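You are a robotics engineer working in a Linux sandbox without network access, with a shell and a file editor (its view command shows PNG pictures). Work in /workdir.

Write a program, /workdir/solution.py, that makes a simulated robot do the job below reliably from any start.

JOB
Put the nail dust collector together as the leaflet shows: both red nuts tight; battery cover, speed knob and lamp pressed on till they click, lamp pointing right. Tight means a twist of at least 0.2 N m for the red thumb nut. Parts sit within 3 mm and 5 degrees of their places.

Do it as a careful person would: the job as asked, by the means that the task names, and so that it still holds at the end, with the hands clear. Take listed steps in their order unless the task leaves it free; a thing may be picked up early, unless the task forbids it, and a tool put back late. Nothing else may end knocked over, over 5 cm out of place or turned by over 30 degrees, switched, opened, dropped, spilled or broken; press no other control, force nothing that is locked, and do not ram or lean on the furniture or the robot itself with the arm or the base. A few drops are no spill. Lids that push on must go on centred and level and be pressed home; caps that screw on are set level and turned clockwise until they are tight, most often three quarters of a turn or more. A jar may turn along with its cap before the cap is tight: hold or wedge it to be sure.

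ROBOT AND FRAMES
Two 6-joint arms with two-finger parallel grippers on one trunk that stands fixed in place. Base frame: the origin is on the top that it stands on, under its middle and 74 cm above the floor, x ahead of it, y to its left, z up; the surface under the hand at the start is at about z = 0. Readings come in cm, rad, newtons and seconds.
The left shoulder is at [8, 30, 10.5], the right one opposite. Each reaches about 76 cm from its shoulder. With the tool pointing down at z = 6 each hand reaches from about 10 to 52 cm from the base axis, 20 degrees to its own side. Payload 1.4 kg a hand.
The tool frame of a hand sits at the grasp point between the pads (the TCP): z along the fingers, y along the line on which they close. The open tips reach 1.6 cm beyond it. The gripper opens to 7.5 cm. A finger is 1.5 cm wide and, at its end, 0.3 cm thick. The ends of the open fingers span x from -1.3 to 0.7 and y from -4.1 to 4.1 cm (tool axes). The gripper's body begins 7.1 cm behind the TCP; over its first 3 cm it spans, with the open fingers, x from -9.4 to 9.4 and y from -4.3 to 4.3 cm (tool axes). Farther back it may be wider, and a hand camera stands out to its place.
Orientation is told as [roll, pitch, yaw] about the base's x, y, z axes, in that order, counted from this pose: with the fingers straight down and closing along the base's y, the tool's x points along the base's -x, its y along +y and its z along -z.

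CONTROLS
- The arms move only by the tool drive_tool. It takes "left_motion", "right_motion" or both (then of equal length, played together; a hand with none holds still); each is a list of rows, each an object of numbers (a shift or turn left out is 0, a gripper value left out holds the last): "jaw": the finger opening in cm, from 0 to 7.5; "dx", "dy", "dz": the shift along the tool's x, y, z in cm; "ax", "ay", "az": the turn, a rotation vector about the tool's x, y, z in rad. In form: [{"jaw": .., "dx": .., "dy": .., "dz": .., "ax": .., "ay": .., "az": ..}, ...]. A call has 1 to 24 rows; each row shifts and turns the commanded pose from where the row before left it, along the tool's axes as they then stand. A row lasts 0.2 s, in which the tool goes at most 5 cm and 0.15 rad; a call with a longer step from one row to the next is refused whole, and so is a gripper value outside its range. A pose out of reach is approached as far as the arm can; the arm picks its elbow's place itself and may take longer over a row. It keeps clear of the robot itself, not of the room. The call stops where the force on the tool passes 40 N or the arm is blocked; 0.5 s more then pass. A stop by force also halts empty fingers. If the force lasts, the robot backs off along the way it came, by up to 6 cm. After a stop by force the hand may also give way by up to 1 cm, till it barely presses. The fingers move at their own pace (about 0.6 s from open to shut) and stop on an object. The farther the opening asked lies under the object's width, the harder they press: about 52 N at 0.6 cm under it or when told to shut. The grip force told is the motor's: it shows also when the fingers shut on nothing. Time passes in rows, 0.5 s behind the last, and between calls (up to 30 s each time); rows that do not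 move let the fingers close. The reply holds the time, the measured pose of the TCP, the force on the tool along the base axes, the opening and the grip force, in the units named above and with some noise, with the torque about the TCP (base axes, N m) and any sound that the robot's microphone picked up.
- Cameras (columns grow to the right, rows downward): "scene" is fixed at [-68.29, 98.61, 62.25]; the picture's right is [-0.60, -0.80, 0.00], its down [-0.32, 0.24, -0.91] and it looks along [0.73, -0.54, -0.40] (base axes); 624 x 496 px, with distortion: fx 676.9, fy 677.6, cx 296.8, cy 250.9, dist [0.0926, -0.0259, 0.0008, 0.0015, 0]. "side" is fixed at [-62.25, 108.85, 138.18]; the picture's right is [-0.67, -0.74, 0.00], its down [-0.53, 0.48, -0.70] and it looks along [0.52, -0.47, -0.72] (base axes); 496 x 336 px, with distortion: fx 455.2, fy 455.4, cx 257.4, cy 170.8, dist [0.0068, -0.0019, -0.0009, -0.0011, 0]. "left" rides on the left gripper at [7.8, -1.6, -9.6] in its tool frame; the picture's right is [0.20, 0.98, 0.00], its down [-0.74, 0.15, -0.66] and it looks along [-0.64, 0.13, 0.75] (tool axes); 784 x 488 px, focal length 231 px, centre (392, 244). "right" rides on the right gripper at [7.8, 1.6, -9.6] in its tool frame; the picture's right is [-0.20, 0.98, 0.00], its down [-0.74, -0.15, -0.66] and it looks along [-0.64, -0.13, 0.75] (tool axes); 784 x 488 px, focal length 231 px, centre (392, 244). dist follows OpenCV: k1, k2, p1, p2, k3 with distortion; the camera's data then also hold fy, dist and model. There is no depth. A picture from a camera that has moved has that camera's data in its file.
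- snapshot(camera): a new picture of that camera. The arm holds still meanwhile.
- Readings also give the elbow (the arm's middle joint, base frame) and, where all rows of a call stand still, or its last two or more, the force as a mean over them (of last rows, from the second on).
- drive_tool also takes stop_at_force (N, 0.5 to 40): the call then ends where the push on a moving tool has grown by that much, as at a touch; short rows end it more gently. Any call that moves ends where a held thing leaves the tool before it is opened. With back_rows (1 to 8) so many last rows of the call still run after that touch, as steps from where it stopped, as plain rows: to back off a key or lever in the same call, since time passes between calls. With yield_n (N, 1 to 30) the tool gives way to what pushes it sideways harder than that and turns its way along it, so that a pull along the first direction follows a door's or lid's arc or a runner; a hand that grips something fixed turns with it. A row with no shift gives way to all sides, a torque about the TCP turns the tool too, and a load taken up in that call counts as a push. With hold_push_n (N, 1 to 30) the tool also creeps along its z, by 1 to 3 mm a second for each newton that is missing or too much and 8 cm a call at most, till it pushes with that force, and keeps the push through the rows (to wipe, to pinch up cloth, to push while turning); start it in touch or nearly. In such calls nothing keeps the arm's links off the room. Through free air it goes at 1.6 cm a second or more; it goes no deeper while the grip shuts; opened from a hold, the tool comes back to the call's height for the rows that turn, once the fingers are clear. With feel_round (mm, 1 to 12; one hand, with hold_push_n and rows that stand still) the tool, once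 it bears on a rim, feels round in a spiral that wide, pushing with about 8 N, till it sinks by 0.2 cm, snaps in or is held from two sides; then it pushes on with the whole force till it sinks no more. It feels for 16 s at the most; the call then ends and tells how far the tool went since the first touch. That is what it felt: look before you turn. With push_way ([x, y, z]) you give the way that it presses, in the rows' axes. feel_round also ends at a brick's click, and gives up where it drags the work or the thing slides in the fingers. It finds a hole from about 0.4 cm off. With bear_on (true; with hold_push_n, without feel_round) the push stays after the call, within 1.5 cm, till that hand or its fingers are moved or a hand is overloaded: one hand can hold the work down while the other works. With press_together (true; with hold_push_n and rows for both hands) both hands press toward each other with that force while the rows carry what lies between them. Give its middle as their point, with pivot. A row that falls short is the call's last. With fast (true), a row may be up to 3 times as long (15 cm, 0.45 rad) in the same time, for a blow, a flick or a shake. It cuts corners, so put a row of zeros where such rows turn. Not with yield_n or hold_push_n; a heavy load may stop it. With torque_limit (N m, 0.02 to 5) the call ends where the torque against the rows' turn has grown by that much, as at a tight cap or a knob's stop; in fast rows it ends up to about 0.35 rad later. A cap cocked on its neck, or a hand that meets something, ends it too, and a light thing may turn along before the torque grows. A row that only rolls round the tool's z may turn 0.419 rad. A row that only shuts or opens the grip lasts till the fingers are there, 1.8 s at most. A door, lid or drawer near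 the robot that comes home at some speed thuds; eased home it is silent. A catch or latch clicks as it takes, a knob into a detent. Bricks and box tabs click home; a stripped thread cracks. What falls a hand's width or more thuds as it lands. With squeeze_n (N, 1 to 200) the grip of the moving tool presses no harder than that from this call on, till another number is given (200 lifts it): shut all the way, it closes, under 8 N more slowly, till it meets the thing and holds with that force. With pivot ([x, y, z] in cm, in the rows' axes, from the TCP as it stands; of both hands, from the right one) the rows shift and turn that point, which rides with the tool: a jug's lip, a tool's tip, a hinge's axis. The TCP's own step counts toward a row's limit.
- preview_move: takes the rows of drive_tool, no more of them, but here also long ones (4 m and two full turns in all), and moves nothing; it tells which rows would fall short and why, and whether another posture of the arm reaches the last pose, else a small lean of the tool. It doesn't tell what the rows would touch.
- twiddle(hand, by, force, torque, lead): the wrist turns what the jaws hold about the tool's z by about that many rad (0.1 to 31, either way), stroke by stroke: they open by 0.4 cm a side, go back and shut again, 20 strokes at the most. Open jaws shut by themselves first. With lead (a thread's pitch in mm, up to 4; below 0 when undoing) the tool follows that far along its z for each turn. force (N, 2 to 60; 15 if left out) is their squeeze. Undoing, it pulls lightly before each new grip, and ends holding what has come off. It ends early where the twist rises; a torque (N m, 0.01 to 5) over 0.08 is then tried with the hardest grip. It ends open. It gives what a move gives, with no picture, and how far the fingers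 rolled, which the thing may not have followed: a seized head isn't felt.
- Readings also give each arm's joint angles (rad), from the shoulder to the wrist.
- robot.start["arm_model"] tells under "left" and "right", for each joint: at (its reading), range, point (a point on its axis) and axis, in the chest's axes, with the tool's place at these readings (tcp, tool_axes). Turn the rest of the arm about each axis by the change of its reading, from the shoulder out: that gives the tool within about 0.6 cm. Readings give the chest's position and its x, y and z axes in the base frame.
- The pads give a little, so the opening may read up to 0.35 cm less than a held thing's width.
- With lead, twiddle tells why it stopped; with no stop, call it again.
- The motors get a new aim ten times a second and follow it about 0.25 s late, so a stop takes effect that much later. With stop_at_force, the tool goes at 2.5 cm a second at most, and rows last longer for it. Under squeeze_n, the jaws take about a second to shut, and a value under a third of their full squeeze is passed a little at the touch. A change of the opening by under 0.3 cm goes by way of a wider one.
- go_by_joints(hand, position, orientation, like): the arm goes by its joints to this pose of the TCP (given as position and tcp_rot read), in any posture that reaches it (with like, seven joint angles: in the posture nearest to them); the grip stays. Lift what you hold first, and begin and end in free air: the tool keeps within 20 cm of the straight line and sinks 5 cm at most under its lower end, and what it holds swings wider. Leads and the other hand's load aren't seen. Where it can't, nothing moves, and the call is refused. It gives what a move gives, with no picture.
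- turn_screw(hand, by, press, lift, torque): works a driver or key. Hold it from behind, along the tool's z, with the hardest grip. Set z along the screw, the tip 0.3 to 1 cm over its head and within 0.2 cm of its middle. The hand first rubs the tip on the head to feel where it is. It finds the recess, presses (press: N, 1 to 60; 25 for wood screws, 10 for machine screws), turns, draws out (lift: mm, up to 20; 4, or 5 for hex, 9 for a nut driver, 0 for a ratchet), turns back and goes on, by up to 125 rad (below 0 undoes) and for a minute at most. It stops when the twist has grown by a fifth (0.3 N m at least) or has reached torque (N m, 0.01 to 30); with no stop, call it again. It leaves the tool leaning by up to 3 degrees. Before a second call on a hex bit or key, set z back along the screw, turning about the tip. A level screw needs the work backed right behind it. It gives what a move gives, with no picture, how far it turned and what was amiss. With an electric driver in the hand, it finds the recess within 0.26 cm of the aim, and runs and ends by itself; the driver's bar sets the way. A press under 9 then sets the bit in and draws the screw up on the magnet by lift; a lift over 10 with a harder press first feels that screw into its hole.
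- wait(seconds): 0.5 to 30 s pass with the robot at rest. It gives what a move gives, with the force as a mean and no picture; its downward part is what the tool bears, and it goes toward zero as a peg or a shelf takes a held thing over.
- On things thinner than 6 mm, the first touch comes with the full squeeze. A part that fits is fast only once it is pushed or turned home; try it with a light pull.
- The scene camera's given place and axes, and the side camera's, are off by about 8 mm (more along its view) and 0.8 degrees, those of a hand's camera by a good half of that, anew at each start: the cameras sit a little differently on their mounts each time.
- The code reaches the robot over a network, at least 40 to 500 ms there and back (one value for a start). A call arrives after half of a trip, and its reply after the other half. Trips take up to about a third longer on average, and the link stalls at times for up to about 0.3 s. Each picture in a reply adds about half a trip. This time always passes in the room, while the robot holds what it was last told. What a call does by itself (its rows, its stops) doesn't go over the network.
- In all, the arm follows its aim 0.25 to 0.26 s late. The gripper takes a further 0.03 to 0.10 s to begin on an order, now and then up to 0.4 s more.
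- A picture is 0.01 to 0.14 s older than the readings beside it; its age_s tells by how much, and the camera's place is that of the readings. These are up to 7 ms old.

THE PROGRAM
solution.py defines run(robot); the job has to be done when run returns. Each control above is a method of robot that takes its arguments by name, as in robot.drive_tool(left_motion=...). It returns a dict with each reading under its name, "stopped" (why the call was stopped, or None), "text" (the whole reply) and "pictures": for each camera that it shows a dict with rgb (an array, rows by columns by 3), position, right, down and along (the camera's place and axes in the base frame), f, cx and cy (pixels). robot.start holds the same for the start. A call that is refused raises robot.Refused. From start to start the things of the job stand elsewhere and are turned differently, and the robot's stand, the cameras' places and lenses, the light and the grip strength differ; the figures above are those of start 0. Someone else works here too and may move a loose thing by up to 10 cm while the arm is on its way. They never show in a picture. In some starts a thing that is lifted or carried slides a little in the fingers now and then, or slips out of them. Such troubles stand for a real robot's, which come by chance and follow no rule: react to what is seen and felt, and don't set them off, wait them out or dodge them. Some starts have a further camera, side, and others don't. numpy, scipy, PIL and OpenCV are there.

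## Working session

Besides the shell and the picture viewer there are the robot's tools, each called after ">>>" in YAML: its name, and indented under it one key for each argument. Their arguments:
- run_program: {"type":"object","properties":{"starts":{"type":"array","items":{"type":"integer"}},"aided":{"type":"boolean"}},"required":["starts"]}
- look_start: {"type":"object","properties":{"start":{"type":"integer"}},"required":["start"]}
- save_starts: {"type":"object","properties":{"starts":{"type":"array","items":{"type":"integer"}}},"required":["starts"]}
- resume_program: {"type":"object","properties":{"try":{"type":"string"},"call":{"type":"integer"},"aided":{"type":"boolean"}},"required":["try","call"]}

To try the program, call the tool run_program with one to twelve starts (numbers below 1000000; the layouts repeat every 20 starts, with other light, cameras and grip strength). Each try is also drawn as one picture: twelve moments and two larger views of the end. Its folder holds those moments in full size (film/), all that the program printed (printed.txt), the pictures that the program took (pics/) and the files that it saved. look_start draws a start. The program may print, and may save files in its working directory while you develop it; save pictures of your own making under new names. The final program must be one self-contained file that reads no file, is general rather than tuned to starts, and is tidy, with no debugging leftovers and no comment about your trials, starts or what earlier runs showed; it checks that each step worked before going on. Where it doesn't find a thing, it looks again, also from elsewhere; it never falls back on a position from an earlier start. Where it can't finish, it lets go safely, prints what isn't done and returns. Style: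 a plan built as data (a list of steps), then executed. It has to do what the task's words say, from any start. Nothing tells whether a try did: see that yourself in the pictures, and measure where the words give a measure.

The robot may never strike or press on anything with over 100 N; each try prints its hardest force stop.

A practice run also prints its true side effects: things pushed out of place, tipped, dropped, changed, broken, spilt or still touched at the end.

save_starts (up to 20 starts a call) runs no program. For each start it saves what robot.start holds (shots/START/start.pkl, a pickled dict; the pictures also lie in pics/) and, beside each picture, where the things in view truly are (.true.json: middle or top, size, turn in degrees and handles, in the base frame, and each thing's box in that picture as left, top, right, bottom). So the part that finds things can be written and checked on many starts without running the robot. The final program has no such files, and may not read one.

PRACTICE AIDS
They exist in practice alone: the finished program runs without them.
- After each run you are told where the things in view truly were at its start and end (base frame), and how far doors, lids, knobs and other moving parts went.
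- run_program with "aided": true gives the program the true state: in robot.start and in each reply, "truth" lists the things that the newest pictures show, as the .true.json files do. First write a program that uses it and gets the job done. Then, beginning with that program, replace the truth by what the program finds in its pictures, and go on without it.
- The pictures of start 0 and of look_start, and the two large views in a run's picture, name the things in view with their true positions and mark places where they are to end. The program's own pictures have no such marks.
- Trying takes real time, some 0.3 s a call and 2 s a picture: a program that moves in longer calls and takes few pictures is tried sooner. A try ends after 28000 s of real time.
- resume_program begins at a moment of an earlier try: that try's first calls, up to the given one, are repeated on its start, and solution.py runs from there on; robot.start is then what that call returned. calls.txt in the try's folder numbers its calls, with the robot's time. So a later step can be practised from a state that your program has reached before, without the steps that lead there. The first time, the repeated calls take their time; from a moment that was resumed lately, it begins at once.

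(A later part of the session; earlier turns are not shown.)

>>> run_program:
  starts: [100,101,102,103,104,105,106,107,108,109,110,111]

```text
start 100: the program ran to its end; ended at 1343 s after 682 calls; force stops 0; side effects: none; picture: runs/034_start100/film.png
truly, at the start (base frame, cm): dust collector housing middle [29.5, 27.4, 4.8], turned 85.0 degrees; fan unit middle [16.3, 0.2, 2.0], turned 140.0 degrees; pleated filter middle [19.4, 57.0, 1.3], turned -152.0 degrees; metal grille middle [49.1, 60.6, 0.9], turned 158.0 degrees; battery pack middle [39.6, -6.0, 1.2], turned -130.0 degrees; dust brush middle [7.6, -14.9, 3.4], turned -162.0 degrees; wrist rest middle [58.2, -13.6, 1.7], turned -165.0 degrees; red thumb nut middle [38.5, -33.2, 0.8], turned 54.0 degrees; red thumb nut middle [28.1, -22.3, 0.8], turned 95.0 degrees; battery cover middle [38.4, -16.9, 0.9], turned -79.0 degrees; speed knob middle [30.1, 5.4, 0.9], turned 180.0 degrees; clip-on lamp middle [24.9, -14.6, 4.9], turned -42.0 degrees; dust collector leaflet middle [57.6, 19.5, 13.3], turned -82.0 degrees
truly, at the end (base frame, cm): dust collector housing middle [29.5, 27.4, 4.8], turned 84.0 degrees; fan unit middle [32.0, 27.2, 2.9], turned -96.0 degrees; pleated filter middle [32.1, 27.2, 6.5], turned 84.0 degrees; metal grille middle [32.1, 27.1, 8.8], turned 84.0 degrees; battery pack middle [30.6, 13.4, 8.7], turned -95.0 degrees; dust brush middle [25.9, 41.7, 10.9], turned -17.0 degrees; wrist rest middle [22.4, 28.1, 10.2], turned -95.0 degrees; red thumb nut middle [31.4, 21.2, 4.1], turned 119.0 degrees; red thumb nut middle [32.6, 33.1, 4.1], turned -127.0 degrees; battery cover middle [30.7, 13.4, 9.4], turned 85.0 degrees; speed knob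 middle [36.3, 40.6, 9.5], turned -111.0 degrees; clip-on lamp middle [22.8, 15.8, 13.5], turned 84.0 degrees; sealed teal polish bottle middle [-17.4, -39.3, 3.6], turned -169.0 degrees
The dust collector is put together.

start 101: the program ran to its end; ended at 1131 s after 692 calls; force stops 0; side effects: none; picture: runs/034_start101/film.png
truly, at the start (base frame, cm): dust collector housing middle [37.7, 23.0, 4.8], turned -86.0 degrees; fan unit middle [21.2, -11.6, 2.0], turned -168.0 degrees; pleated filter middle [20.7, 50.1, 1.3], turned -177.0 degrees; metal grille middle [51.4, 56.1, 0.9], turned -38.0 degrees; battery pack middle [22.2, -25.7, 1.2], turned -78.0 degrees; dust brush middle [51.5, -33.1, 3.4], turned -72.0 degrees; wrist rest middle [49.3, -11.5, 1.7], turned -90.0 degrees; red thumb nut middle [14.1, 14.0, 0.8], turned -74.0 degrees; red thumb nut middle [65.1, -7.3, 0.8], turned -32.0 degrees; battery cover middle [37.4, -12.3, 0.9], turned 75.0 degrees; speed knob middle [36.6, -1.4, 0.9], turned -129.0 degrees; clip-on lamp middle [43.7, -26.9, 4.9], turned -12.0 degrees; dust collector leaflet middle [63.1, 18.8, 13.3], turned -90.0 degrees
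truly, at the end (base frame, cm): dust collector housing middle [37.6, 23.0, 4.8], turned -86.0 degrees; fan unit middle [35.1, 22.8, 2.9], turned -86.0 degrees; pleated filter middle [35.1, 22.9, 6.5], turned 94.0 degrees; metal grille middle [35.2, 22.8, 8.8], turned -86.0 degrees; battery pack middle [34.1, 36.6, 8.7], turned 95.0 degrees; dust brush middle [43.5, 9.6, 10.9], turned -22.0 degrees; wrist rest middle [44.8, 23.5, 10.2], turned 94.0 degrees; red thumb nut middle [34.7, 28.8, 4.1], turned -39.0 degrees; red thumb nut middle [35.5, 16.8, 4.1], turned 13.0 degrees; battery cover middle [34.1, 36.6, 9.4], turned 94.0 degrees; speed knob middle [33.1, 8.8, 9.5], turned -124.0 degrees; clip-on lamp middle [42.3, 35.5, 13.5], turned -86.0 degrees
The dust collector is put together.

start 102: the program ran to its end; ended at 1277 s after 658 calls; force stops 0; side effects: none; picture: runs/034_start102/film.png
truly, at the start (base frame, cm): dust collector housing middle [26.1, -6.3, 4.8], turned -16.0 degrees; fan unit middle [28.6, -32.7, 2.0], turned -88.0 degrees; pleated filter middle [24.2, 27.0, 1.3], turned -96.0 degrees; metal grille middle [55.3, 27.9, 0.9], turned -150.0 degrees; battery pack middle [11.5, -50.5, 1.2], turned 26.0 degrees; dust brush middle [30.7, -65.5, 3.4], turned 46.0 degrees; wrist rest middle [57.1, -49.1, 1.7], turned -114.0 degrees; red thumb nut middle [21.0, -53.5, 0.8], turned -26.0 degrees; red thumb nut middle [17.9, -39.2, 0.8], turned -109.0 degrees; battery cover middle [36.8, -47.0, 0.9], turned -93.0 degrees; speed knob middle [39.1, -34.7, 0.9], turned 18.0 degrees; clip-on lamp middle [28.7, -49.2, 4.9], turned 96.0 degrees; sealed teal polish bottle middle [-17.4, -69.3, 3.6], turned -169.0 degrees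; dust collector leaflet middle [59.0, -10.2, 13.3], turned -94.0 degrees; sealed white polish bottle middle [-17.4, -76.3, 2.9], turned -158.0 degrees; sealed pink polish bottle middle [-23.6, -62.3, 3.6], turned 158.0 degrees
truly, at the end (base frame, cm): dust collector housing middle [26.0, -6.4, 4.8], turned -17.0 degrees; fan unit middle [25.3, -8.8, 2.9], turned -17.0 degrees; pleated filter middle [25.4, -8.9, 6.5], turned -17.0 degrees; metal grille middle [25.3, -8.9, 8.8], turned 163.0 degrees; dust brush middle [40.6, -5.6, 10.9], turned 119.0 degrees; wrist rest middle [28.1, 0.5, 10.2], turned -17.0 degrees; red thumb nut middle [19.6, -7.1, 4.1], turned 64.0 degrees; red thumb nut middle [31.0, -10.5, 4.1], turned -18.0 degrees; battery cover middle [12.1, -4.9, 9.4], turned -17.0 degrees; speed knob middle [37.7, -15.7, 9.5], turned 45.0 degrees; clip-on lamp middle [16.0, 2.4, 13.5], turned -17.0 degrees; folded purple t-shirt middle [26.6, 82.3, 0.9], turned -91.0 degrees
The dust collector is put together.

start 103: the program ran to its end; ended at 1076 s after 650 calls; force stops 0; side effects: none; picture: runs/034_start103/film.png
truly, at the start (base frame, cm): dust collector housing middle [24.7, 5.4, 4.8], turned 176.0 degrees; fan unit middle [17.5, -19.1, 2.0], turned -10.0 degrees; pleated filter middle [22.7, 28.8, 1.3], turned -1.0 degrees; metal grille middle [48.7, 53.0, 0.9], turned 135.0 degrees; battery pack middle [23.6, -32.1, 1.2], turned -3.0 degrees; dust brush middle [46.1, -25.7, 3.4], turned -85.0 degrees; wrist rest middle [55.2, -21.2, 1.7], turned 90.0 degrees; red thumb nut middle [38.0, -12.0, 0.8], turned -60.0 degrees; red thumb nut middle [29.9, -21.5, 0.8], turned 161.0 degrees; battery cover middle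 [38.3, -27.3, 0.9], turned -81.0 degrees; speed knob middle [40.2, -20.1, 0.9], turned 52.0 degrees; clip-on lamp middle [37.6, -42.0, 4.9], turned 157.0 degrees; dust collector leaflet middle [61.0, 14.8, 13.3], turned -92.0 degrees
truly, at the end (base frame, cm): dust collector housing middle [24.5, 5.3, 4.8], turned 176.0 degrees; fan unit middle [24.6, 7.8, 2.9], turned 176.0 degrees; pleated filter middle [24.6, 7.9, 6.5], turned -4.0 degrees; metal grille middle [24.6, 7.8, 8.8], turned -4.0 degrees; battery pack middle [38.4, 6.9, 8.7], turned 176.0 degrees; dust brush middle [10.4, 1.2, 10.9], turned -14.0 degrees; wrist rest middle [24.0, -1.9, 10.2], turned -4.0 degrees; red thumb nut middle [30.6, 7.5, 4.1], turned -83.0 degrees; battery cover middle [38.4, 7.0, 9.4], turned -4.0 degrees; speed knob middle [11.1, 11.7, 9.5], turned 125.0 degrees; clip-on lamp middle [36.3, -1.0, 13.5], turned 176.0 degrees; sealed teal polish bottle middle [-17.4, -49.3, 3.6], turned -169.0 degrees; sealed white polish bottle middle [-17.4, -56.3, 2.9], turned -158.0 degrees; sealed red polish bottle middle [-17.4, -42.3, 3.6], turned -180.0 degrees
The dust collector is put together.

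start 104: the program ran to its end; ended at 1590 s after 843 calls; force stops 0; side effects: none; picture: runs/034_start104/film.png
truly, at the start (base frame, cm): dust collector housing middle [33.1, 23.5, 4.8], turned 4.0 degrees; fan unit middle [11.2, -12.9, 2.0], turned 172.0 degrees; pleated filter middle [26.7, 50.5, 1.3], turned -130.0 degrees; metal grille middle [54.2, 47.5, 0.9], turned 169.0 degrees; battery pack middle [33.5, -30.1, 1.2], turned 80.0 degrees; dust brush middle [16.0, 3.4, 3.4], turned 139.0 degrees; wrist rest middle [34.6, 3.5, 1.7], turned 24.0 degrees; red thumb nut middle [13.0, -33.4, 0.8], turned 3.0 degrees; red thumb nut middle [32.8, -16.8, 0.8], turned -66.0 degrees; battery cover middle [44.8, -33.4, 0.9], turned -144.0 degrees; speed knob middle [44.4, -25.4, 0.9], turned 152.0 degrees; clip-on lamp middle [28.1, -40.5, 4.9], turned -174.0 degrees; dust collector leaflet middle [61.9, 7.2, 13.3], turned -90.0 degrees
truly, at the end (base frame, cm): dust collector housing middle [32.9, 23.4, 4.8], turned 4.0 degrees; fan unit middle [33.1, 20.9, 2.9], turned 4.0 degrees; pleated filter middle [33.1, 20.8, 6.5], turned -176.0 degrees; metal grille middle [33.2, 20.8, 8.8], turned -176.0 degrees; battery pack middle [19.4, 20.0, 8.7], turned -176.0 degrees; dust brush middle [46.3, 29.3, 10.9], turned -142.0 degrees; wrist rest middle [32.5, 30.6, 10.2], turned 4.0 degrees; red thumb nut middle [27.1, 20.5, 4.1], turned -32.0 degrees; battery cover middle [19.3, 20.0, 9.4], turned 4.0 degrees; speed knob middle [47.1, 18.8, 9.5], turned -84.0 degrees; clip-on lamp middle [20.4, 28.2, 13.5], turned 4.0 degrees
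inspect grille, battery cover, speed knob, wrist rest, lamp, brush: the wrist rest is not where it should be
inspect grille, battery cover, speed knob, wrist rest, lamp, brush: the wrist rest is not where it should be
inspect grille, battery cover, speed knob, wrist rest, lamp, brush: the wrist rest is not where it should be
The dust collector is put together.

start 105: the program ran to its end; ended at 1188 s after 710 calls; force stops 0; side effects: none; picture: runs/034_start105/film.png
truly, at the start (base frame, cm): dust collector housing middle [35.1, 19.6, 4.8], turned -88.0 degrees; fan unit middle [18.8, -7.6, 2.0], turned -141.0 degrees; pleated filter middle [17.9, 50.6, 1.3], turned -18.0 degrees; metal grille middle [45.2, 60.5, 0.9], turned -63.0 degrees; battery pack middle [17.0, -19.9, 1.2], turned -75.0 degrees; dust brush middle [13.2, 11.1, 3.4], turned 12.0 degrees; wrist rest middle [48.3, -11.1, 1.7], turned -92.0 degrees; red thumb nut middle [62.8, -14.1, 0.8], turned -16.0 degrees; battery cover middle [34.5, -8.1, 0.9], turned -102.0 degrees; speed knob middle [41.2, -1.0, 0.9], turned -29.0 degrees; clip-on lamp middle [39.2, -29.8, 4.9], turned -158.0 degrees; dust collector leaflet middle [62.2, 14.3, 13.3], turned -90.0 degrees
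truly, at the end (base frame, cm): dust collector housing middle [35.0, 19.8, 4.8], turned -88.0 degrees; fan unit middle [32.5, 19.6, 2.9], turned -88.0 degrees; pleated filter middle [32.6, 19.7, 6.5], turned -88.0 degrees; metal grille middle [32.6, 19.7, 8.8], turned -88.0 degrees; battery pack middle [32.1, 33.5, 8.7], turned 92.0 degrees; dust brush middle [40.4, 6.2, 10.9], turned -1.0 degrees; wrist rest middle [42.2, 20.0, 10.2], turned -88.0 degrees; red thumb nut middle [32.3, 25.7, 4.1], turned 74.0 degrees; battery cover middle [32.1, 33.5, 9.4], turned -88.0 degrees; speed knob middle [30.0, 5.8, 9.5], turned 2.0 degrees; clip-on lamp middle [40.2, 32.1, 13.5], turned -89.0 degrees
place grille: the grille is not where it should be
The dust collector is put together.

start 106: the program ran to its end; ended at 1380 s after 688 calls; force stops 0; side effects: none; picture: runs/034_start106/film.png
truly, at the start (base frame, cm): dust collector housing middle [31.9, 21.2, 4.8], turned -104.0 degrees; fan unit middle [17.2, -7.9, 2.0], turned -104.0 degrees; pleated filter middle [21.6, 54.8, 1.3], turned 134.0 degrees; metal grille middle [58.4, 56.2, 0.9], turned -66.0 degrees; battery pack middle [22.4, -27.1, 1.2], turned 16.0 degrees; dust brush middle [54.2, -7.2, 3.4], turned -45.0 degrees; wrist rest middle [49.1, -23.2, 1.7], turned -73.0 degrees; red thumb nut middle [43.1, -2.2, 0.8], turned -155.0 degrees; red thumb nut middle [36.6, -5.9, 0.8], turned 56.0 degrees; battery cover middle [33.2, -20.0, 0.9], turned -84.0 degrees; speed knob middle [36.0, -0.5, 0.9], turned 104.0 degrees; clip-on lamp middle [36.2, -29.1, 4.9], turned -100.0 degrees; dust collector leaflet middle [62.9, 20.3, 13.3], turned -89.0 degrees
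truly, at the end (base frame, cm): dust collector housing middle [31.9, 21.2, 4.8], turned -104.0 degrees; fan unit middle [29.4, 21.7, 2.9], turned -104.0 degrees; pleated filter middle [29.4, 21.8, 6.5], turned -104.0 degrees; metal grille middle [29.4, 21.7, 8.8], turned -104.0 degrees; battery pack middle [32.8, 35.2, 8.7], turned 76.0 degrees; dust brush middle [33.4, 6.7, 10.9], turned -14.0 degrees; wrist rest middle [38.8, 19.4, 10.2], turned 76.0 degrees; red thumb nut middle [28.0, 16.0, 4.1], turned 160.0 degrees; battery cover middle [32.7, 35.2, 9.4], turned 76.0 degrees; speed knob middle [23.2, 9.1, 9.5], turned 90.0 degrees; clip-on lamp middle [40.2, 31.7, 13.5], turned -104.0 degrees; sealed white polish bottle middle [-17.4, -46.3, 2.9], turned -158.0 degrees; sealed teal polish bottle middle [-17.4, -39.3, 3.6], turned -169.0 degrees; sealed red polish bottle middle [-17.4, -32.3, 3.6], turned -180.0 degrees
The dust collector is put together.

start 107: the program ran to its end; ended at 1211 s after 697 calls; force stops 0; side effects: none; picture: runs/034_start107/film.png
truly, at the start (base frame, cm): dust collector housing middle [32.9, 24.5, 4.8], turned -91.0 degrees; fan unit middle [21.8, -2.3, 2.0], turned -109.0 degrees; pleated filter middle [8.7, 48.3, 1.3], turned 66.0 degrees; metal grille middle [46.7, 60.7, 0.9], turned 155.0 degrees; battery pack middle [16.7, -28.7, 1.2], turned 104.0 degrees; dust brush middle [37.7, 2.3, 3.4], turned -22.0 degrees; wrist rest middle [60.3, -15.9, 1.7], turned 82.0 degrees; red thumb nut middle [36.8, -20.4, 0.8], turned -114.0 degrees; red thumb nut middle [16.3, 16.4, 0.8], turned -109.0 degrees; battery cover middle [37.7, -12.9, 0.9], turned -114.0 degrees; speed knob middle [39.0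, -3.6, 0.9], turned -73.0 degrees; clip-on lamp middle [28.1, -17.6, 4.9], turned 82.0 degrees; dust collector leaflet middle [60.5, 23.2, 13.3], turned -83.0 degrees
truly, at the end (base frame, cm): dust collector housing middle [32.9, 24.6, 4.8], turned -91.0 degrees; fan unit middle [30.5, 24.6, 2.9], turned -91.0 degrees; pleated filter middle [30.4, 24.7, 6.5], turned -91.0 degrees; metal grille middle [30.4, 24.5, 8.8], turned 89.0 degrees; battery pack middle [30.6, 38.4, 8.7], turned 89.0 degrees; dust brush middle [37.8, 10.7, 10.9], turned -22.0 degrees; wrist rest middle [40.1, 24.5, 10.2], turned -91.0 degrees; red thumb nut middle [30.3, 18.6, 4.1], turned -35.0 degrees; red thumb nut middle [30.5, 30.6, 4.1], turned -34.0 degrees; battery cover middle [30.7, 38.4, 9.4], turned -91.0 degrees; speed knob middle [27.2, 10.9, 9.5], turned -136.0 degrees; clip-on lamp middle [38.7, 36.6, 13.5], turned -91.0 degrees; sealed white polish bottle middle [-17.4, -46.3, 2.9], turned -158.0 degrees; sealed teal polish bottle middle [-17.4, -39.3, 3.6], turned -169.0 degrees; sealed red polish bottle middle [-17.4, -32.3, 3.6], turned -180.0 degrees
place wrist rest: the wrist rest is not where it should be
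The dust collector is put together.

start 108: the program ran to its end; ended at 1335 s after 782 calls; force stops 0; side effects: none; picture: runs/034_start108/film.png
truly, at the start (base frame, cm): dust collector housing middle [29.3, 18.7, 4.8], turned -86.0 degrees; fan unit middle [27.2, -8.8, 2.0], turned -89.0 degrees; pleated filter middle [13.3, 49.5, 1.3], turned 71.0 degrees; metal grille middle [41.0, 55.1, 0.9], turned -125.0 degrees; battery pack middle [28.4, -27.1, 1.2], turned 78.0 degrees; dust brush middle [47.7, -1.4, 3.4], turned 82.0 degrees; wrist rest middle [60.6, -16.3, 1.7], turned -48.0 degrees; red thumb nut middle [9.9, -0.5, 0.8], turned -115.0 degrees; red thumb nut middle [19.3, -9.1, 0.8], turned 1.0 degrees; battery cover middle [40.2, -21.4, 0.9], turned -125.0 degrees; speed knob middle [43.5, -6.9, 0.9], turned -104.0 degrees; clip-on lamp middle [44.1, -32.9, 4.9], turned 8.0 degrees; dust collector leaflet middle [62.8, 18.8, 13.3], turned -92.0 degrees
truly, at the end (base frame, cm): dust collector housing middle [29.3, 18.8, 4.8], turned -86.0 degrees; fan unit middle [26.8, 18.5, 2.9], turned -86.0 degrees; pleated filter middle [26.9, 18.6, 6.5], turned -86.0 degrees; metal grille middle [26.7, 18.5, 8.8], turned 94.0 degrees; battery pack middle [25.8, 32.3, 8.7], turned -86.0 degrees; dust brush middle [35.4, 5.4, 10.9], turned 132.0 degrees; wrist rest middle [36.5, 19.3, 10.2], turned 94.0 degrees; battery cover middle [25.8, 32.4, 9.4], turned 94.0 degrees; speed knob middle [24.8, 4.6, 9.5], turned -70.0 degrees; clip-on lamp middle [34.0, 31.3, 13.5], turned -86.0 degrees; sealed white polish bottle middle [-17.4, -46.3, 2.9], turned -158.0 degrees; sealed teal polish bottle middle [-17.4, -39.3, 3.6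], turned -169.0 degrees
place second nut: the second nut is not where it should be
place second nut: the robot holds the arm back
place second nut: something is in the left arm's way
place second nut: the robot holds the arm back
place second nut: the robot holds the arm back
place second nut: the robot holds the arm back
place grille: the grille is not where it should be
place wrist rest: the wrist rest is not where it should be
The dust collector is put together.

start 109: the program ran to its end; ended at 1235 s after 634 calls; force stops 0; side effects: none; picture: runs/034_start109/film.png
truly, at the start (base frame, cm): dust collector housing middle [23.8, 4.2, 4.8], turned -4.0 degrees; fan unit middle [20.5, -29.4, 2.0], turned -89.0 degrees; pleated filter middle [30.5, 32.1, 1.3], turned -52.0 degrees; metal grille middle [58.2, 33.1, 0.9], turned 172.0 degrees; battery pack middle [31.0, -16.1, 1.2], turned -88.0 degrees; dust brush middle [34.0, -48.6, 3.4], turned -156.0 degrees; wrist rest middle [48.6, -35.6, 1.7], turned -94.0 degrees; red thumb nut middle [46.4, 8.0, 0.8], turned 6.0 degrees; red thumb nut middle [60.8, -29.5, 0.8], turned 23.0 degrees; battery cover middle [34.6, -40.3, 0.9], turned -78.0 degrees; speed knob middle [39.4, -31.8, 0.9], turned -64.0 degrees; clip-on lamp middle [20.4, -49.1, 4.9], turned -37.0 degrees; dust collector leaflet middle [62.7, 0.7, 13.3], turned -89.0 degrees
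truly, at the end (base frame, cm): dust collector housing middle [23.8, 4.0, 4.8], turned -5.0 degrees; fan unit middle [23.6, 1.5, 2.9], turned -5.0 degrees; pleated filter middle [23.6, 1.5, 6.5], turned -5.0 degrees; metal grille middle [23.5, 1.5, 8.8], turned 175.0 degrees; battery pack middle [9.8, 2.6, 8.7], turned -4.0 degrees; dust brush middle [37.9, 7.9, 10.9], turned -100.0 degrees; wrist rest middle [24.3, 11.2, 10.2], turned -5.0 degrees; red thumb nut middle [17.6, 2.0, 4.1], turned -151.0 degrees; red thumb nut middle [29.6, 1.0, 4.1], turned -40.0 degrees; battery cover middle [9.8, 2.7, 9.4], turned -5.0 degrees; speed knob middle [37.1, -2.6, 9.5], turned -24.0 degrees; clip-on lamp middle [12.1, 10.6, 13.5], turned -5.0 degrees
The dust collector is put together.

start 110: the program ran to its end; ended at 1123 s after 661 calls; force stops 0; side effects: none; picture: runs/034_start110/film.png
truly, at the start (base frame, cm): dust collector housing middle [26.4, -17.9, 4.8], turned -76.0 degrees; fan unit middle [22.1, -44.1, 2.0], turned 178.0 degrees; pleated filter middle [31.1, 12.6, 1.3], turned -168.0 degrees; metal grille middle [57.5, 13.1, 0.9], turned 165.0 degrees; battery pack middle [21.6, -67.6, 1.2], turned 177.0 degrees; dust brush middle [52.3, -65.6, 3.4], turned -10.0 degrees; wrist rest middle [57.0, -55.0, 1.7], turned -17.0 degrees; red thumb nut middle [31.4, -55.0, 0.8], turned 51.0 degrees; red thumb nut middle [47.9, -25.7, 0.8], turned -137.0 degrees; battery cover middle [39.5, -59.5, 0.9], turned -62.0 degrees; speed knob middle [7.4, -47.6, 0.9], turned -156.0 degrees; clip-on lamp middle [24.4, -58.2, 4.9], turned 88.0 degrees
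truly, at the end (base frame, cm): dust collector housing middle [26.4, -18.0, 4.8], turned -76.0 degrees; fan unit middle [23.9, -18.6, 2.9], turned -77.0 degrees; pleated filter middle [24.0, -18.6, 6.5], turned -77.0 degrees; metal grille middle [23.9, -18.6, 8.8], turned 104.0 degrees; battery pack middle [20.6, -5.1, 8.7], turned -77.0 degrees; dust brush middle [34.5, -30.2, 10.9], turned 48.0 degrees; wrist rest middle [33.4, -16.2, 10.2], turned 104.0 degrees; red thumb nut middle [22.5, -12.7, 4.1], turned 163.0 degrees; battery cover middle [20.7, -5.1, 9.4], turned -77.0 degrees; speed knob middle [24.2, -32.7, 9.5], turned -83.0 degrees; clip-on lamp middle [29.0, -4.8, 13.5], turned -76.0 degrees; folded purple t-shirt middle [26.6, 72.3, 0.9], turned -91.0 degrees
The dust collector is put together.

start 111: the program ran to its end; ended at 1106 s after 637 calls; force stops 0; side effects: none; picture: runs/034_start111/film.png
truly, at the start (base frame, cm): dust collector housing middle [36.3, -7.2, 4.8], turned -95.0 degrees; fan unit middle [22.0, -34.5, 2.0], turned 13.0 degrees; pleated filter middle [26.5, 31.8, 1.3], turned -100.0 degrees; metal grille middle [56.6, 24.6, 0.9], turned -180.0 degrees; battery pack middle [59.0, -50.4, 1.2], turned -135.0 degrees; dust brush middle [35.8, -31.6, 3.4], turned -78.0 degrees; wrist rest middle [48.7, -39.2, 1.7], turned -91.0 degrees; red thumb nut middle [16.2, -15.7, 0.8], turned -14.0 degrees; red thumb nut middle [27.5, -60.6, 0.8], turned 177.0 degrees; battery cover middle [28.2, -49.5, 0.9], turned -67.0 degrees; speed knob middle [41.8, -38.1, 0.9], turned -79.0 degrees; clip-on lamp middle [39.6, -53.7, 4.9], turned 78.0 degrees; sealed red polish bottle middle [-17.4, -62.3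, 3.6], turned -180.0 degrees; sealed teal polish bottle middle [-17.4, -69.3, 3.6], turned -169.0 degrees; dust collector leaflet middle [63.0, -8.2, 13.3], turned -91.0 degrees
truly, at the end (base frame, cm): dust collector housing middle [36.2, -7.2, 4.8], turned -95.0 degrees; fan unit middle [33.7, -6.9, 2.9], turned 85.0 degrees; pleated filter middle [33.7, -7.0, 6.5], turned 85.0 degrees; metal grille middle [33.8, -7.1, 8.8], turned 85.0 degrees; battery pack middle [34.9, 6.7, 8.7], turned -95.0 degrees; dust brush middle [40.1, -21.4, 10.9], turned -54.0 degrees; wrist rest middle [43.4, -7.9, 10.2], turned 85.0 degrees; red thumb nut middle [34.3, -1.0, 4.1], turned 178.0 degrees; red thumb nut middle [33.2, -13.0, 4.1], turned -112.0 degrees; battery cover middle [35.0, 6.7, 9.4], turned -95.0 degrees; speed knob middle [29.5, -20.5, 9.5], turned -39.0 degrees; clip-on lamp middle [42.9, 4.4, 13.5], turned -95.0 degrees; folded purple t-shirt middle [26.6, 82.3, 0.9], turned -91.0 degrees; sealed red polish bottle middle [-17.4, -62.3, 3.6], turned -180.0 degrees
inspect grille, battery cover, speed knob, wrist rest, lamp, brush: the grille is not where it should be
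The dust collector is put together.
```

View /workdir/runs/034_start108/film.png

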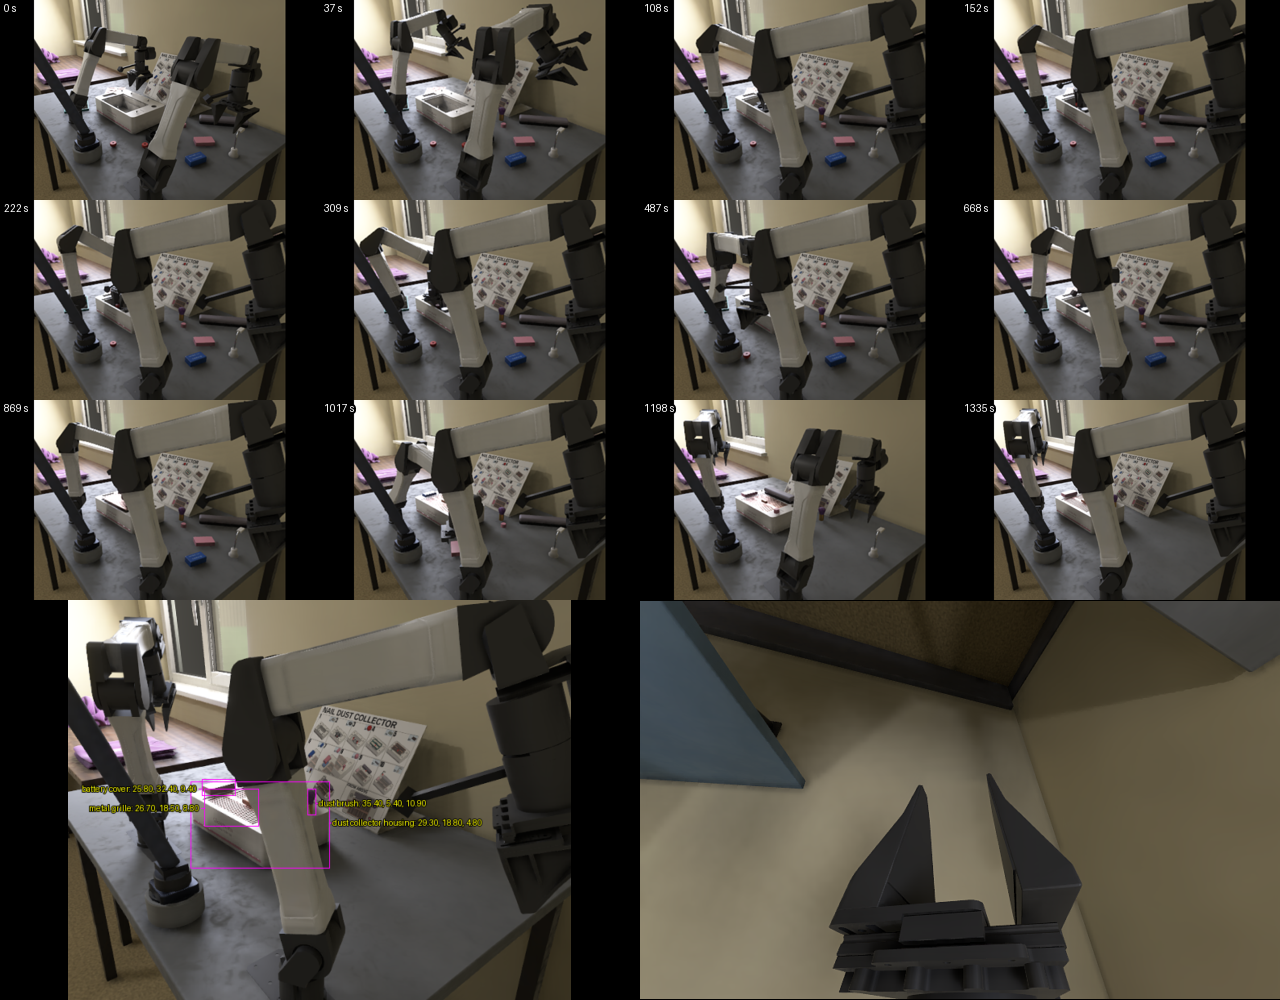

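```bash
cd /workdir; ls runs/034_start108 runs/034_start108/pics | head -30; ls runs/034_start108/pics | wc -l; head -c 1500 runs/034_start108/calls.txt; cat runs/034_start108/printed.txt
```

```text
runs/034_start108:
calls.txt
film
film.png
pics
printed.txt
solution.py

runs/034_start108/pics:
000_left.json
000_left.png
000_right.json
000_right.png
000_scene.json
000_scene.png
000_side.json
000_side.png
004_left.json
004_left.png
005_right.json
005_right.png
007_left.json
007_left.png
008_right.json
008_right.png
011_left.json
011_left.png
012_right.json
012_right.png
014_left.json
386
1 3.4 s drive_tool
2 5.0 s drive_tool
3 5.1 s snapshot
4 5.3 s snapshot
5 8.4 s drive_tool
6 8.5 s snapshot
7 8.7 s snapshot
8 12.6 s drive_tool
9 12.7 s snapshot
10 12.8 s snapshot
11 15.1 s drive_tool
12 15.2 s snapshot
13 15.6 s snapshot
14 17.9 s drive_tool
15 18.0 s snapshot
16 18.2 s snapshot
17 20.4 s drive_tool
18 20.6 s snapshot
19 20.7 s snapshot
20 23.0 s drive_tool
21 23.1 s snapshot
22 23.3 s snapshot
23 26.8 s drive_tool
24 26.9 s snapshot
25 27.1 s snapshot
26 31.3 s drive_tool
27 31.4 s snapshot
28 31.6 s snapshot
29 34.2 s drive_tool
30 34.3 s snapshot
31 34.5 s snapshot
32 37.2 s drive_tool
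33 37.3 s snapshot
34 37.5 s snapshot
35 40.2 s drive_tool
36 40.3 s snapshot
37 40.5 s snapshot
38 43.1 s drive_tool
39 43.2 s snapshot
40 43.5 s snapshot
41 78.3 s drive_tool
42 87.5 s drive_tool
43 88.5 s drive_tool
44 89.6 s drive_tool
45 89.7 s snapshot
46 92.3 s drive_tool
47 92.5 s snapshot
48 94.5 s drive_tool
49 94.6 s snapshot
50 96.1 s drive_tool
51 96.9 s drive_tool
52 98.5 s drive_tool
53 99.9 s drive_tool
54 100.0 s snapshot
55 104.7 s drive_tool
56 104.8 s snapshot
57 107.5 s drive_tool
58 107.6 s snapshot
59 108.9 s drive_tool
60 110.3 s drive_tool
61 111.7 s drive_tool
62 112.5 s drive_tool
63 114.0 s drive_tool
64 115.4 s drive_tool
65 116.8 s drive_tool
66 118.2 s drive_tool
67 119.1 s drive_tool
68 119.2 s snapshot
69 120.4 s drive_tool
70 121.7 s drive_tool
71 123.1 s drive_tool
72 123.2 s snapshot
73 128.9 s drive_tool
74 130.3 s drive_tool
75 130.4 place second nut: the second nut is not where it should be
place second nut: the robot holds the arm back
place second nut: something is in the left arm's way
place second nut: the robot holds the arm back
place second nut: the robot holds the arm back
place second nut: the robot holds the arm back
place grille: the grille is not where it should be
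place wrist rest: the wrist rest is not where it should be
The dust collector is put together.
```

```bash
cd /workdir && cat > m2.py <<'EOF'
import sys,glob,cv2,numpy as np
run,start,a,b=sys.argv[1],sys.argv[2],int(sys.argv[3]),int(sys.argv[4])
cols=int(sys.argv[5]) if len(sys.argv)>5 else 5
fs=[f for f in sorted(glob.glob(f'runs/{run}_start{start}/pics/*_[lr]*.png'),key=lambda f:int(f.split('/')[-1].split('_')[0]))]
print(len(fs),fs[-1])
fs=fs[a:b or None]
W=1960//cols;H=W*488//784
ims=[]
for f in fs:
    im=cv2.resize(cv2.imread(f),(W,H),interpolation=cv2.INTER_AREA);cv2.putText(im,f.split('/')[-1][:-4],(3,14),0,.5,(0,255,255),1);ims.append(im)
while len(ims)%cols: ims.append(ims[0]*0)
cv2.imwrite('v/a.png',np.vstack([np.hstack(ims[i:i+cols]) for i in range(0,len(ims),cols)]))
EOF
python m2.py 034 104 -48 0 6
```

```text
184 runs/034_start104/pics/900_left.png
```

View /workdir/v/a.png

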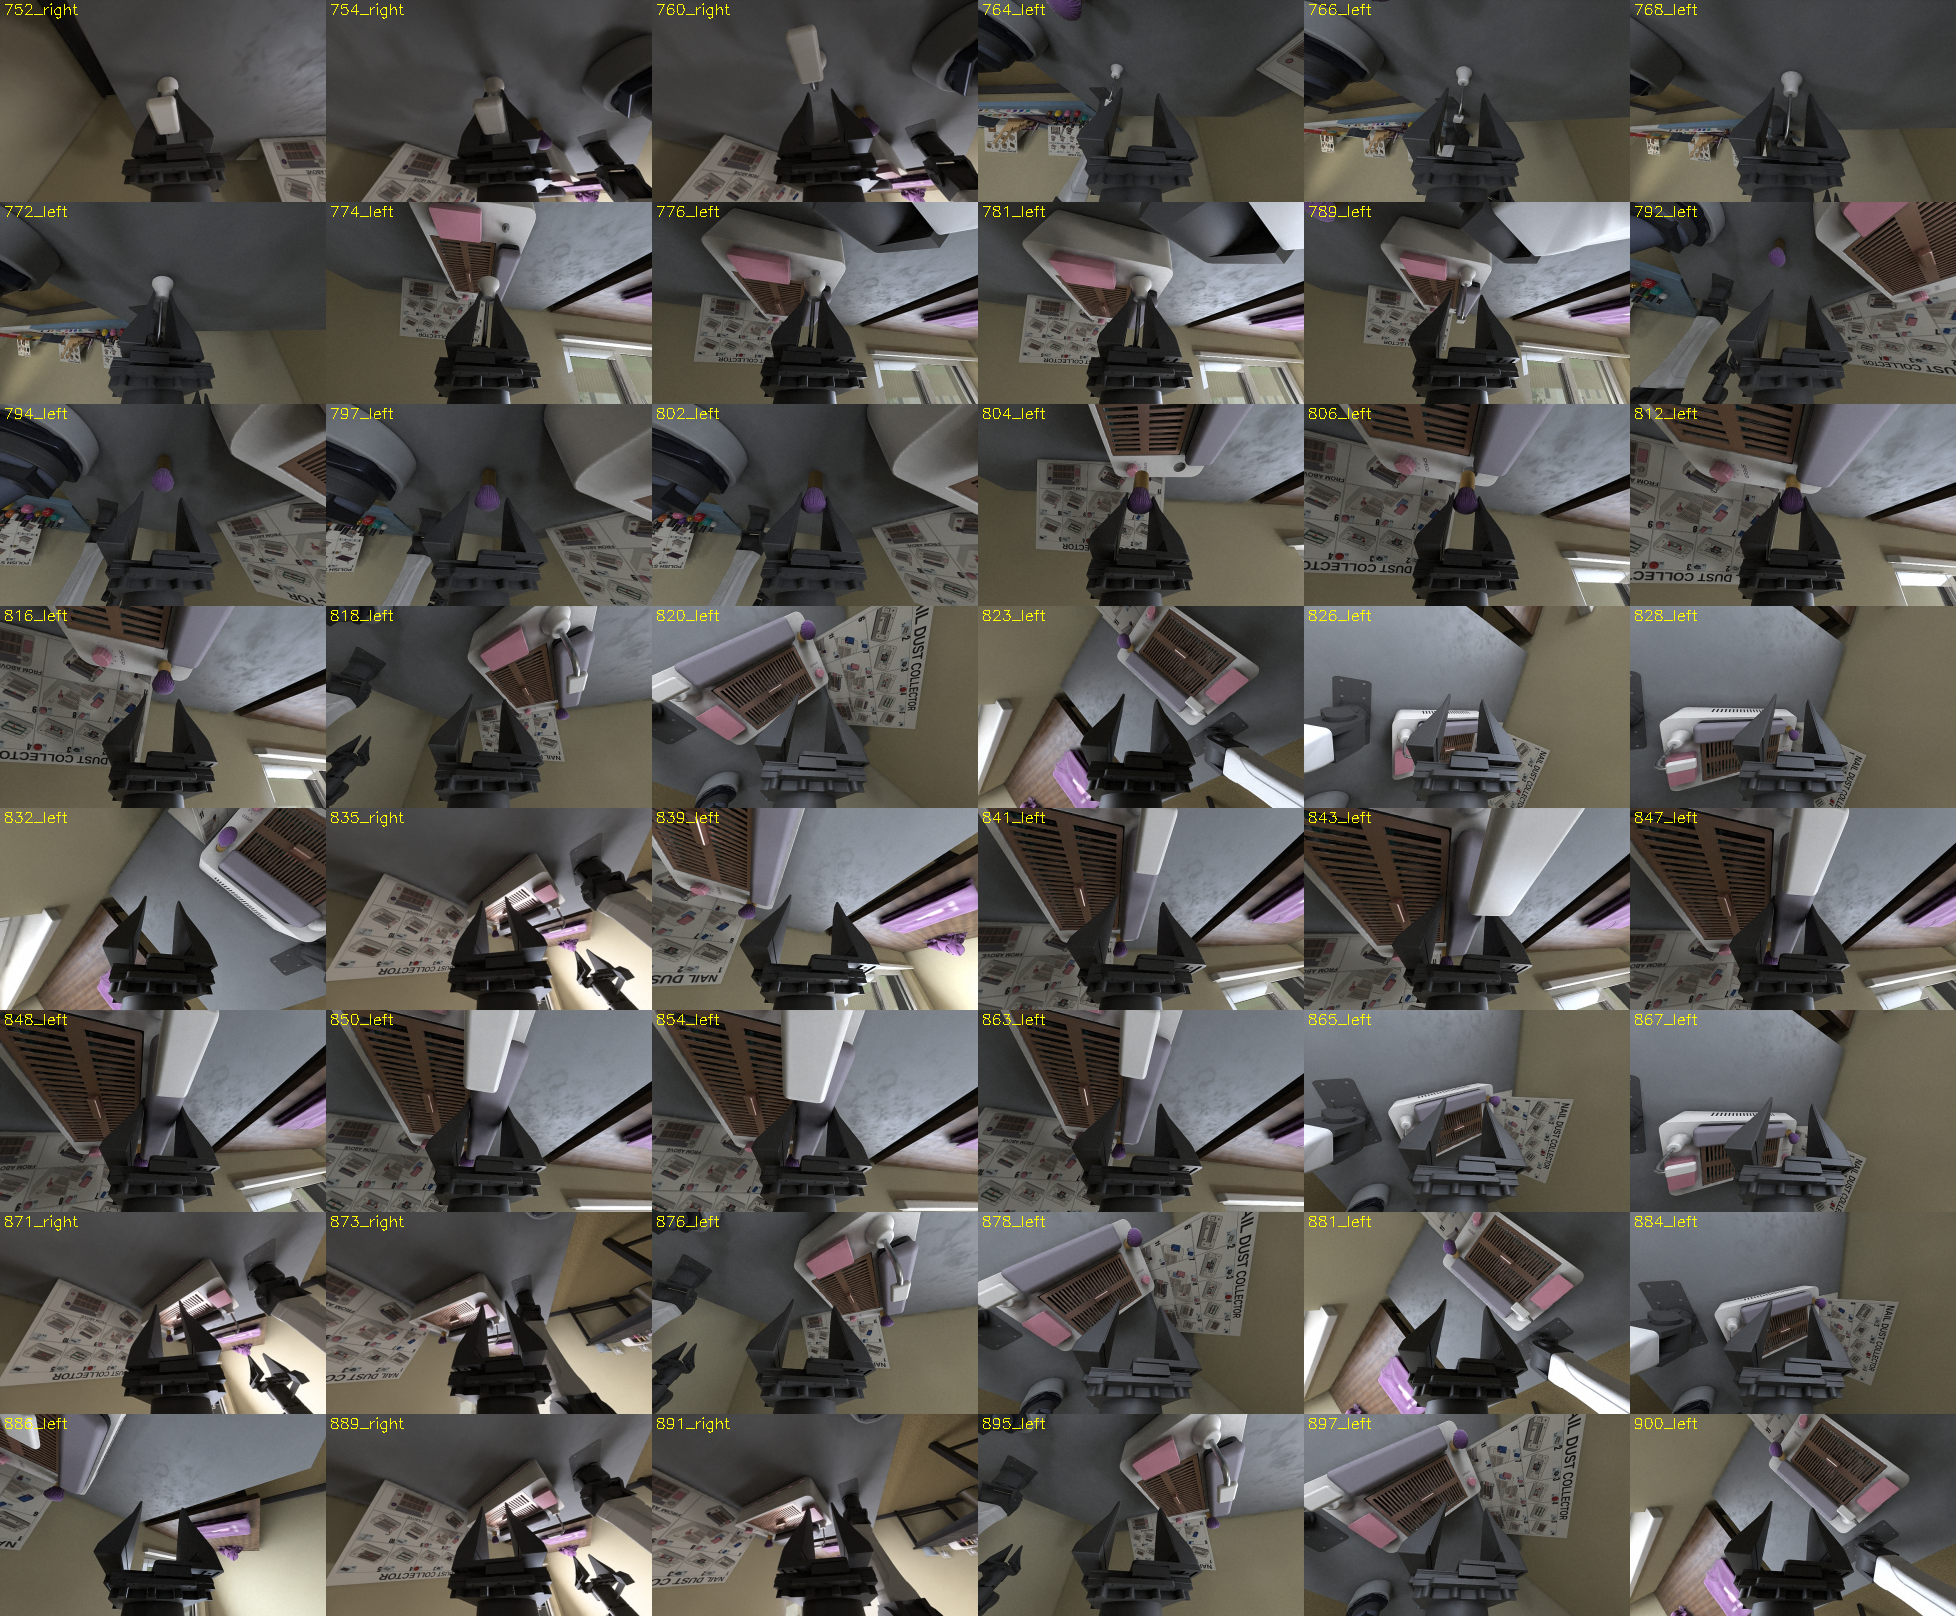

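```bash
cd /workdir && cat src/*.py dev_rec.py x14.py > solution.py && cat x14.py p.sh tr.sh && df -h . | tail -1
```

```text
def run(robot):
    R=Rec(robot);job=Job(R)
    dev_steps(job,range(len(PLAN)))
#!/bin/bash
# p.sh run start
cat /workdir/runs/$(printf %03d $1)_start$2/printed.txt | sed -E "s/'(left|right)_mean[^']*'(, )?//g; s/'stops so far[^']*'(, )?//; s/'head pan[^']*'(, )?//; s/\[\]//; s/ +/ /g" | cut -c1-${W:-260}
#!/bin/bash
# tr.sh run : troubles
for d in runs/$(printf %03d $1)_start*; do s=${d##*start}; echo "--- $s"; W=400 bash p.sh $1 $s | awk '/^ #/{n=$1} /^(place|press on|tighten|survey|withdraw|inspect|check)[a-z ]*:|Error|Trouble:/{print n, substr($0,1,130)} /heard/&&!/heard: snap/{print n, substr($0,index($0,"heard"),60)}' | awk '{k=$0; sub(/^[^ ]* /,"",k); if(k==p){printf " +"} else {printf "\n%s",$0}; p=k}' | tail -n +2; echo; done
/dev/vda        252G   17G   66G  20% /
```

>>> run_program:
  starts: [104,108,111,112,113,114,115,116,117,118,119,124]
  aided: true

```text
start 104: the program ran to its end; ended at 1353 s after 765 calls; force stops 0; side effects: none; picture: runs/035_start104/film.png
truly, at the start (base frame, cm): dust collector housing middle [33.1, 23.5, 4.8], turned 4.0 degrees; fan unit middle [11.2, -12.9, 2.0], turned 172.0 degrees; pleated filter middle [26.7, 50.5, 1.3], turned -130.0 degrees; metal grille middle [54.2, 47.5, 0.9], turned 169.0 degrees; battery pack middle [33.5, -30.1, 1.2], turned 80.0 degrees; dust brush middle [16.0, 3.4, 3.4], turned 139.0 degrees; wrist rest middle [34.6, 3.5, 1.7], turned 24.0 degrees; red thumb nut middle [13.0, -33.4, 0.8], turned 3.0 degrees; red thumb nut middle [32.8, -16.8, 0.8], turned -66.0 degrees; battery cover middle [44.8, -33.4, 0.9], turned -144.0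 degrees; speed knob middle [44.4, -25.4, 0.9], turned 152.0 degrees; clip-on lamp middle [28.1, -40.5, 4.9], turned -174.0 degrees; dust collector leaflet middle [61.9, 7.2, 13.3], turned -90.0 degrees
truly, at the end (base frame, cm): dust collector housing middle [33.0, 23.4, 4.8], turned 4.0 degrees; fan unit middle [33.1, 20.9, 2.9], turned -176.0 degrees; pleated filter middle [33.2, 20.9, 6.5], turned -176.0 degrees; metal grille middle [33.2, 21.0, 8.8], turned -176.0 degrees; battery pack middle [19.3, 19.9, 8.7], turned -176.0 degrees; dust brush middle [46.3, 29.3, 10.9], turned -143.0 degrees; wrist rest middle [32.5, 30.6, 10.2], turned 4.0 degrees; red thumb nut middle [39.1, 21.3, 4.1], turned -79.0 degrees; battery cover middle [19.3, 20.0, 9.4], turned 4.0 degrees; speed knob middle [47.1, 18.8, 9.5], turned -85.0 degrees; clip-on lamp middle [20.5, 28.2, 13.5], turned 3.0 degrees
                                                                                                                                                                                                                                                                                                                                                                                                                                                                                                                                                                                                                                                                                                                                                                                                                                                                                                                                                                                                                                                                                                                                                                                                                                                                                                                                                                                                                                                                                                                                               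                                                                                                                                                                                                                                                                                                                                                                                                                                                                                                                                                                                                                                                                                                                                                                                                                                                                                                                                                                                                                                          
ALL OK []

start 108: the program ran to its end; ended at 2021 s after 1161 calls; force stops 0; side effects: none; picture: runs/035_start108/film.png
truly, at the start (base frame, cm): dust collector housing middle [29.3, 18.7, 4.8], turned -86.0 degrees; fan unit middle [27.2, -8.8, 2.0], turned -89.0 degrees; pleated filter middle [13.3, 49.5, 1.3], turned 71.0 degrees; metal grille middle [41.0, 55.1, 0.9], turned -125.0 degrees; battery pack middle [28.4, -27.1, 1.2], turned 78.0 degrees; dust brush middle [47.7, -1.4, 3.4], turned 82.0 degrees; wrist rest middle [60.6, -16.3, 1.7], turned -48.0 degrees; red thumb nut middle [9.9, -0.5, 0.8], turned -115.0 degrees; red thumb nut middle [19.3, -9.1, 0.8], turned 1.0 degrees; battery cover middle [40.2, -21.4, 0.9], turned -125.0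 degrees; speed knob middle [43.5, -6.9, 0.9], turned -104.0 degrees; clip-on lamp middle [44.1, -32.9, 4.9], turned 8.0 degrees; dust collector leaflet middle [62.8, 18.8, 13.3], turned -92.0 degrees
truly, at the end (base frame, cm): dust collector housing middle [29.3, 18.8, 4.8], turned -86.0 degrees; fan unit middle [26.9, 18.6, 2.9], turned -86.0 degrees; pleated filter middle [26.8, 18.6, 6.5], turned -86.0 degrees; metal grille middle [26.9, 18.7, 8.8], turned 94.0 degrees; battery pack middle [25.8, 32.4, 8.7], turned -85.0 degrees; dust brush middle [40.2, -1.3, 1.6], turned 105.0 degrees; wrist rest middle [36.5, 19.4, 10.2], turned 94.0 degrees; battery cover middle [25.8, 32.4, 9.4], turned 94.0 degrees; clip-on lamp middle [34.0, 31.3, 13.5], turned -86.0 degrees; sealed white polish bottle middle [-17.4, -46.3, 2.9], turned -158.0 degrees; sealed teal polish bottle middle [-17.4, -39.3, 3.6], turned -169.0 degrees
                                                                                                                                                                                                                                                                                                                                                                                                                                                                                                                                                                                                                                                                                                                                                                                                                                                                                                                                                                                                                                                                                                                                                                                                                                                                                                                                                                                                                                                                                                                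                                                                                                                                                                                                                                                                                                                                                                                                                                                                                                                                                                                                                                                                                                                                                                                                                                                                                                                                                                                      
FAILED ['place brush', 'inspect grille, battery cover, speed knob, wrist rest, lamp, brush']

start 111: the program ran to its end; ended at 1552 s after 871 calls; force stops 0; side effects: none; picture: runs/035_start111/film.png
truly, at the start (base frame, cm): dust collector housing middle [36.3, -7.2, 4.8], turned -95.0 degrees; fan unit middle [22.0, -34.5, 2.0], turned 13.0 degrees; pleated filter middle [26.5, 31.8, 1.3], turned -100.0 degrees; metal grille middle [56.6, 24.6, 0.9], turned -180.0 degrees; battery pack middle [59.0, -50.4, 1.2], turned -135.0 degrees; dust brush middle [35.8, -31.6, 3.4], turned -78.0 degrees; wrist rest middle [48.7, -39.2, 1.7], turned -91.0 degrees; red thumb nut middle [16.2, -15.7, 0.8], turned -14.0 degrees; red thumb nut middle [27.5, -60.6, 0.8], turned 177.0 degrees; battery cover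 middle [28.2, -49.5, 0.9], turned -67.0 degrees; speed knob middle [41.8, -38.1, 0.9], turned -79.0 degrees; clip-on lamp middle [39.6, -53.7, 4.9], turned 78.0 degrees; sealed red polish bottle middle [-17.4, -62.3, 3.6], turned -180.0 degrees; sealed teal polish bottle middle [-17.4, -69.3, 3.6], turned -169.0 degrees; dust collector leaflet middle [63.0, -8.2, 13.3], turned -91.0 degrees
truly, at the end (base frame, cm): dust collector housing middle [36.2, -7.2, 4.8], turned -95.0 degrees; fan unit middle [33.8, -6.9, 2.9], turned 85.0 degrees; pleated filter middle [33.8, -6.9, 6.5], turned 85.0 degrees; metal grille middle [33.8, -7.0, 8.8], turned 85.0 degrees; battery pack middle [35.0, 6.8, 8.7], turned -95.0 degrees; dust brush middle [40.1, -21.3, 10.9], turned -54.0 degrees; wrist rest middle [43.4, -7.8, 10.2], turned 85.0 degrees; red thumb nut middle [34.3, -1.0, 4.1], turned -93.0 degrees; red thumb nut middle [33.2, -12.9, 4.1], turned -130.0 degrees; battery cover middle [35.0, 6.8, 9.4], turned -95.0 degrees; speed knob middle [29.5, -20.4, 9.5], turned -40.0 degrees; clip-on lamp middle [42.9, 4.4, 13.5], turned -95.0 degrees; folded purple t-shirt middle [26.6, 82.3, 0.9], turned -91.0 degrees; sealed red polish bottle middle [-17.4, -62.3, 3.6], turned -180.0 degrees
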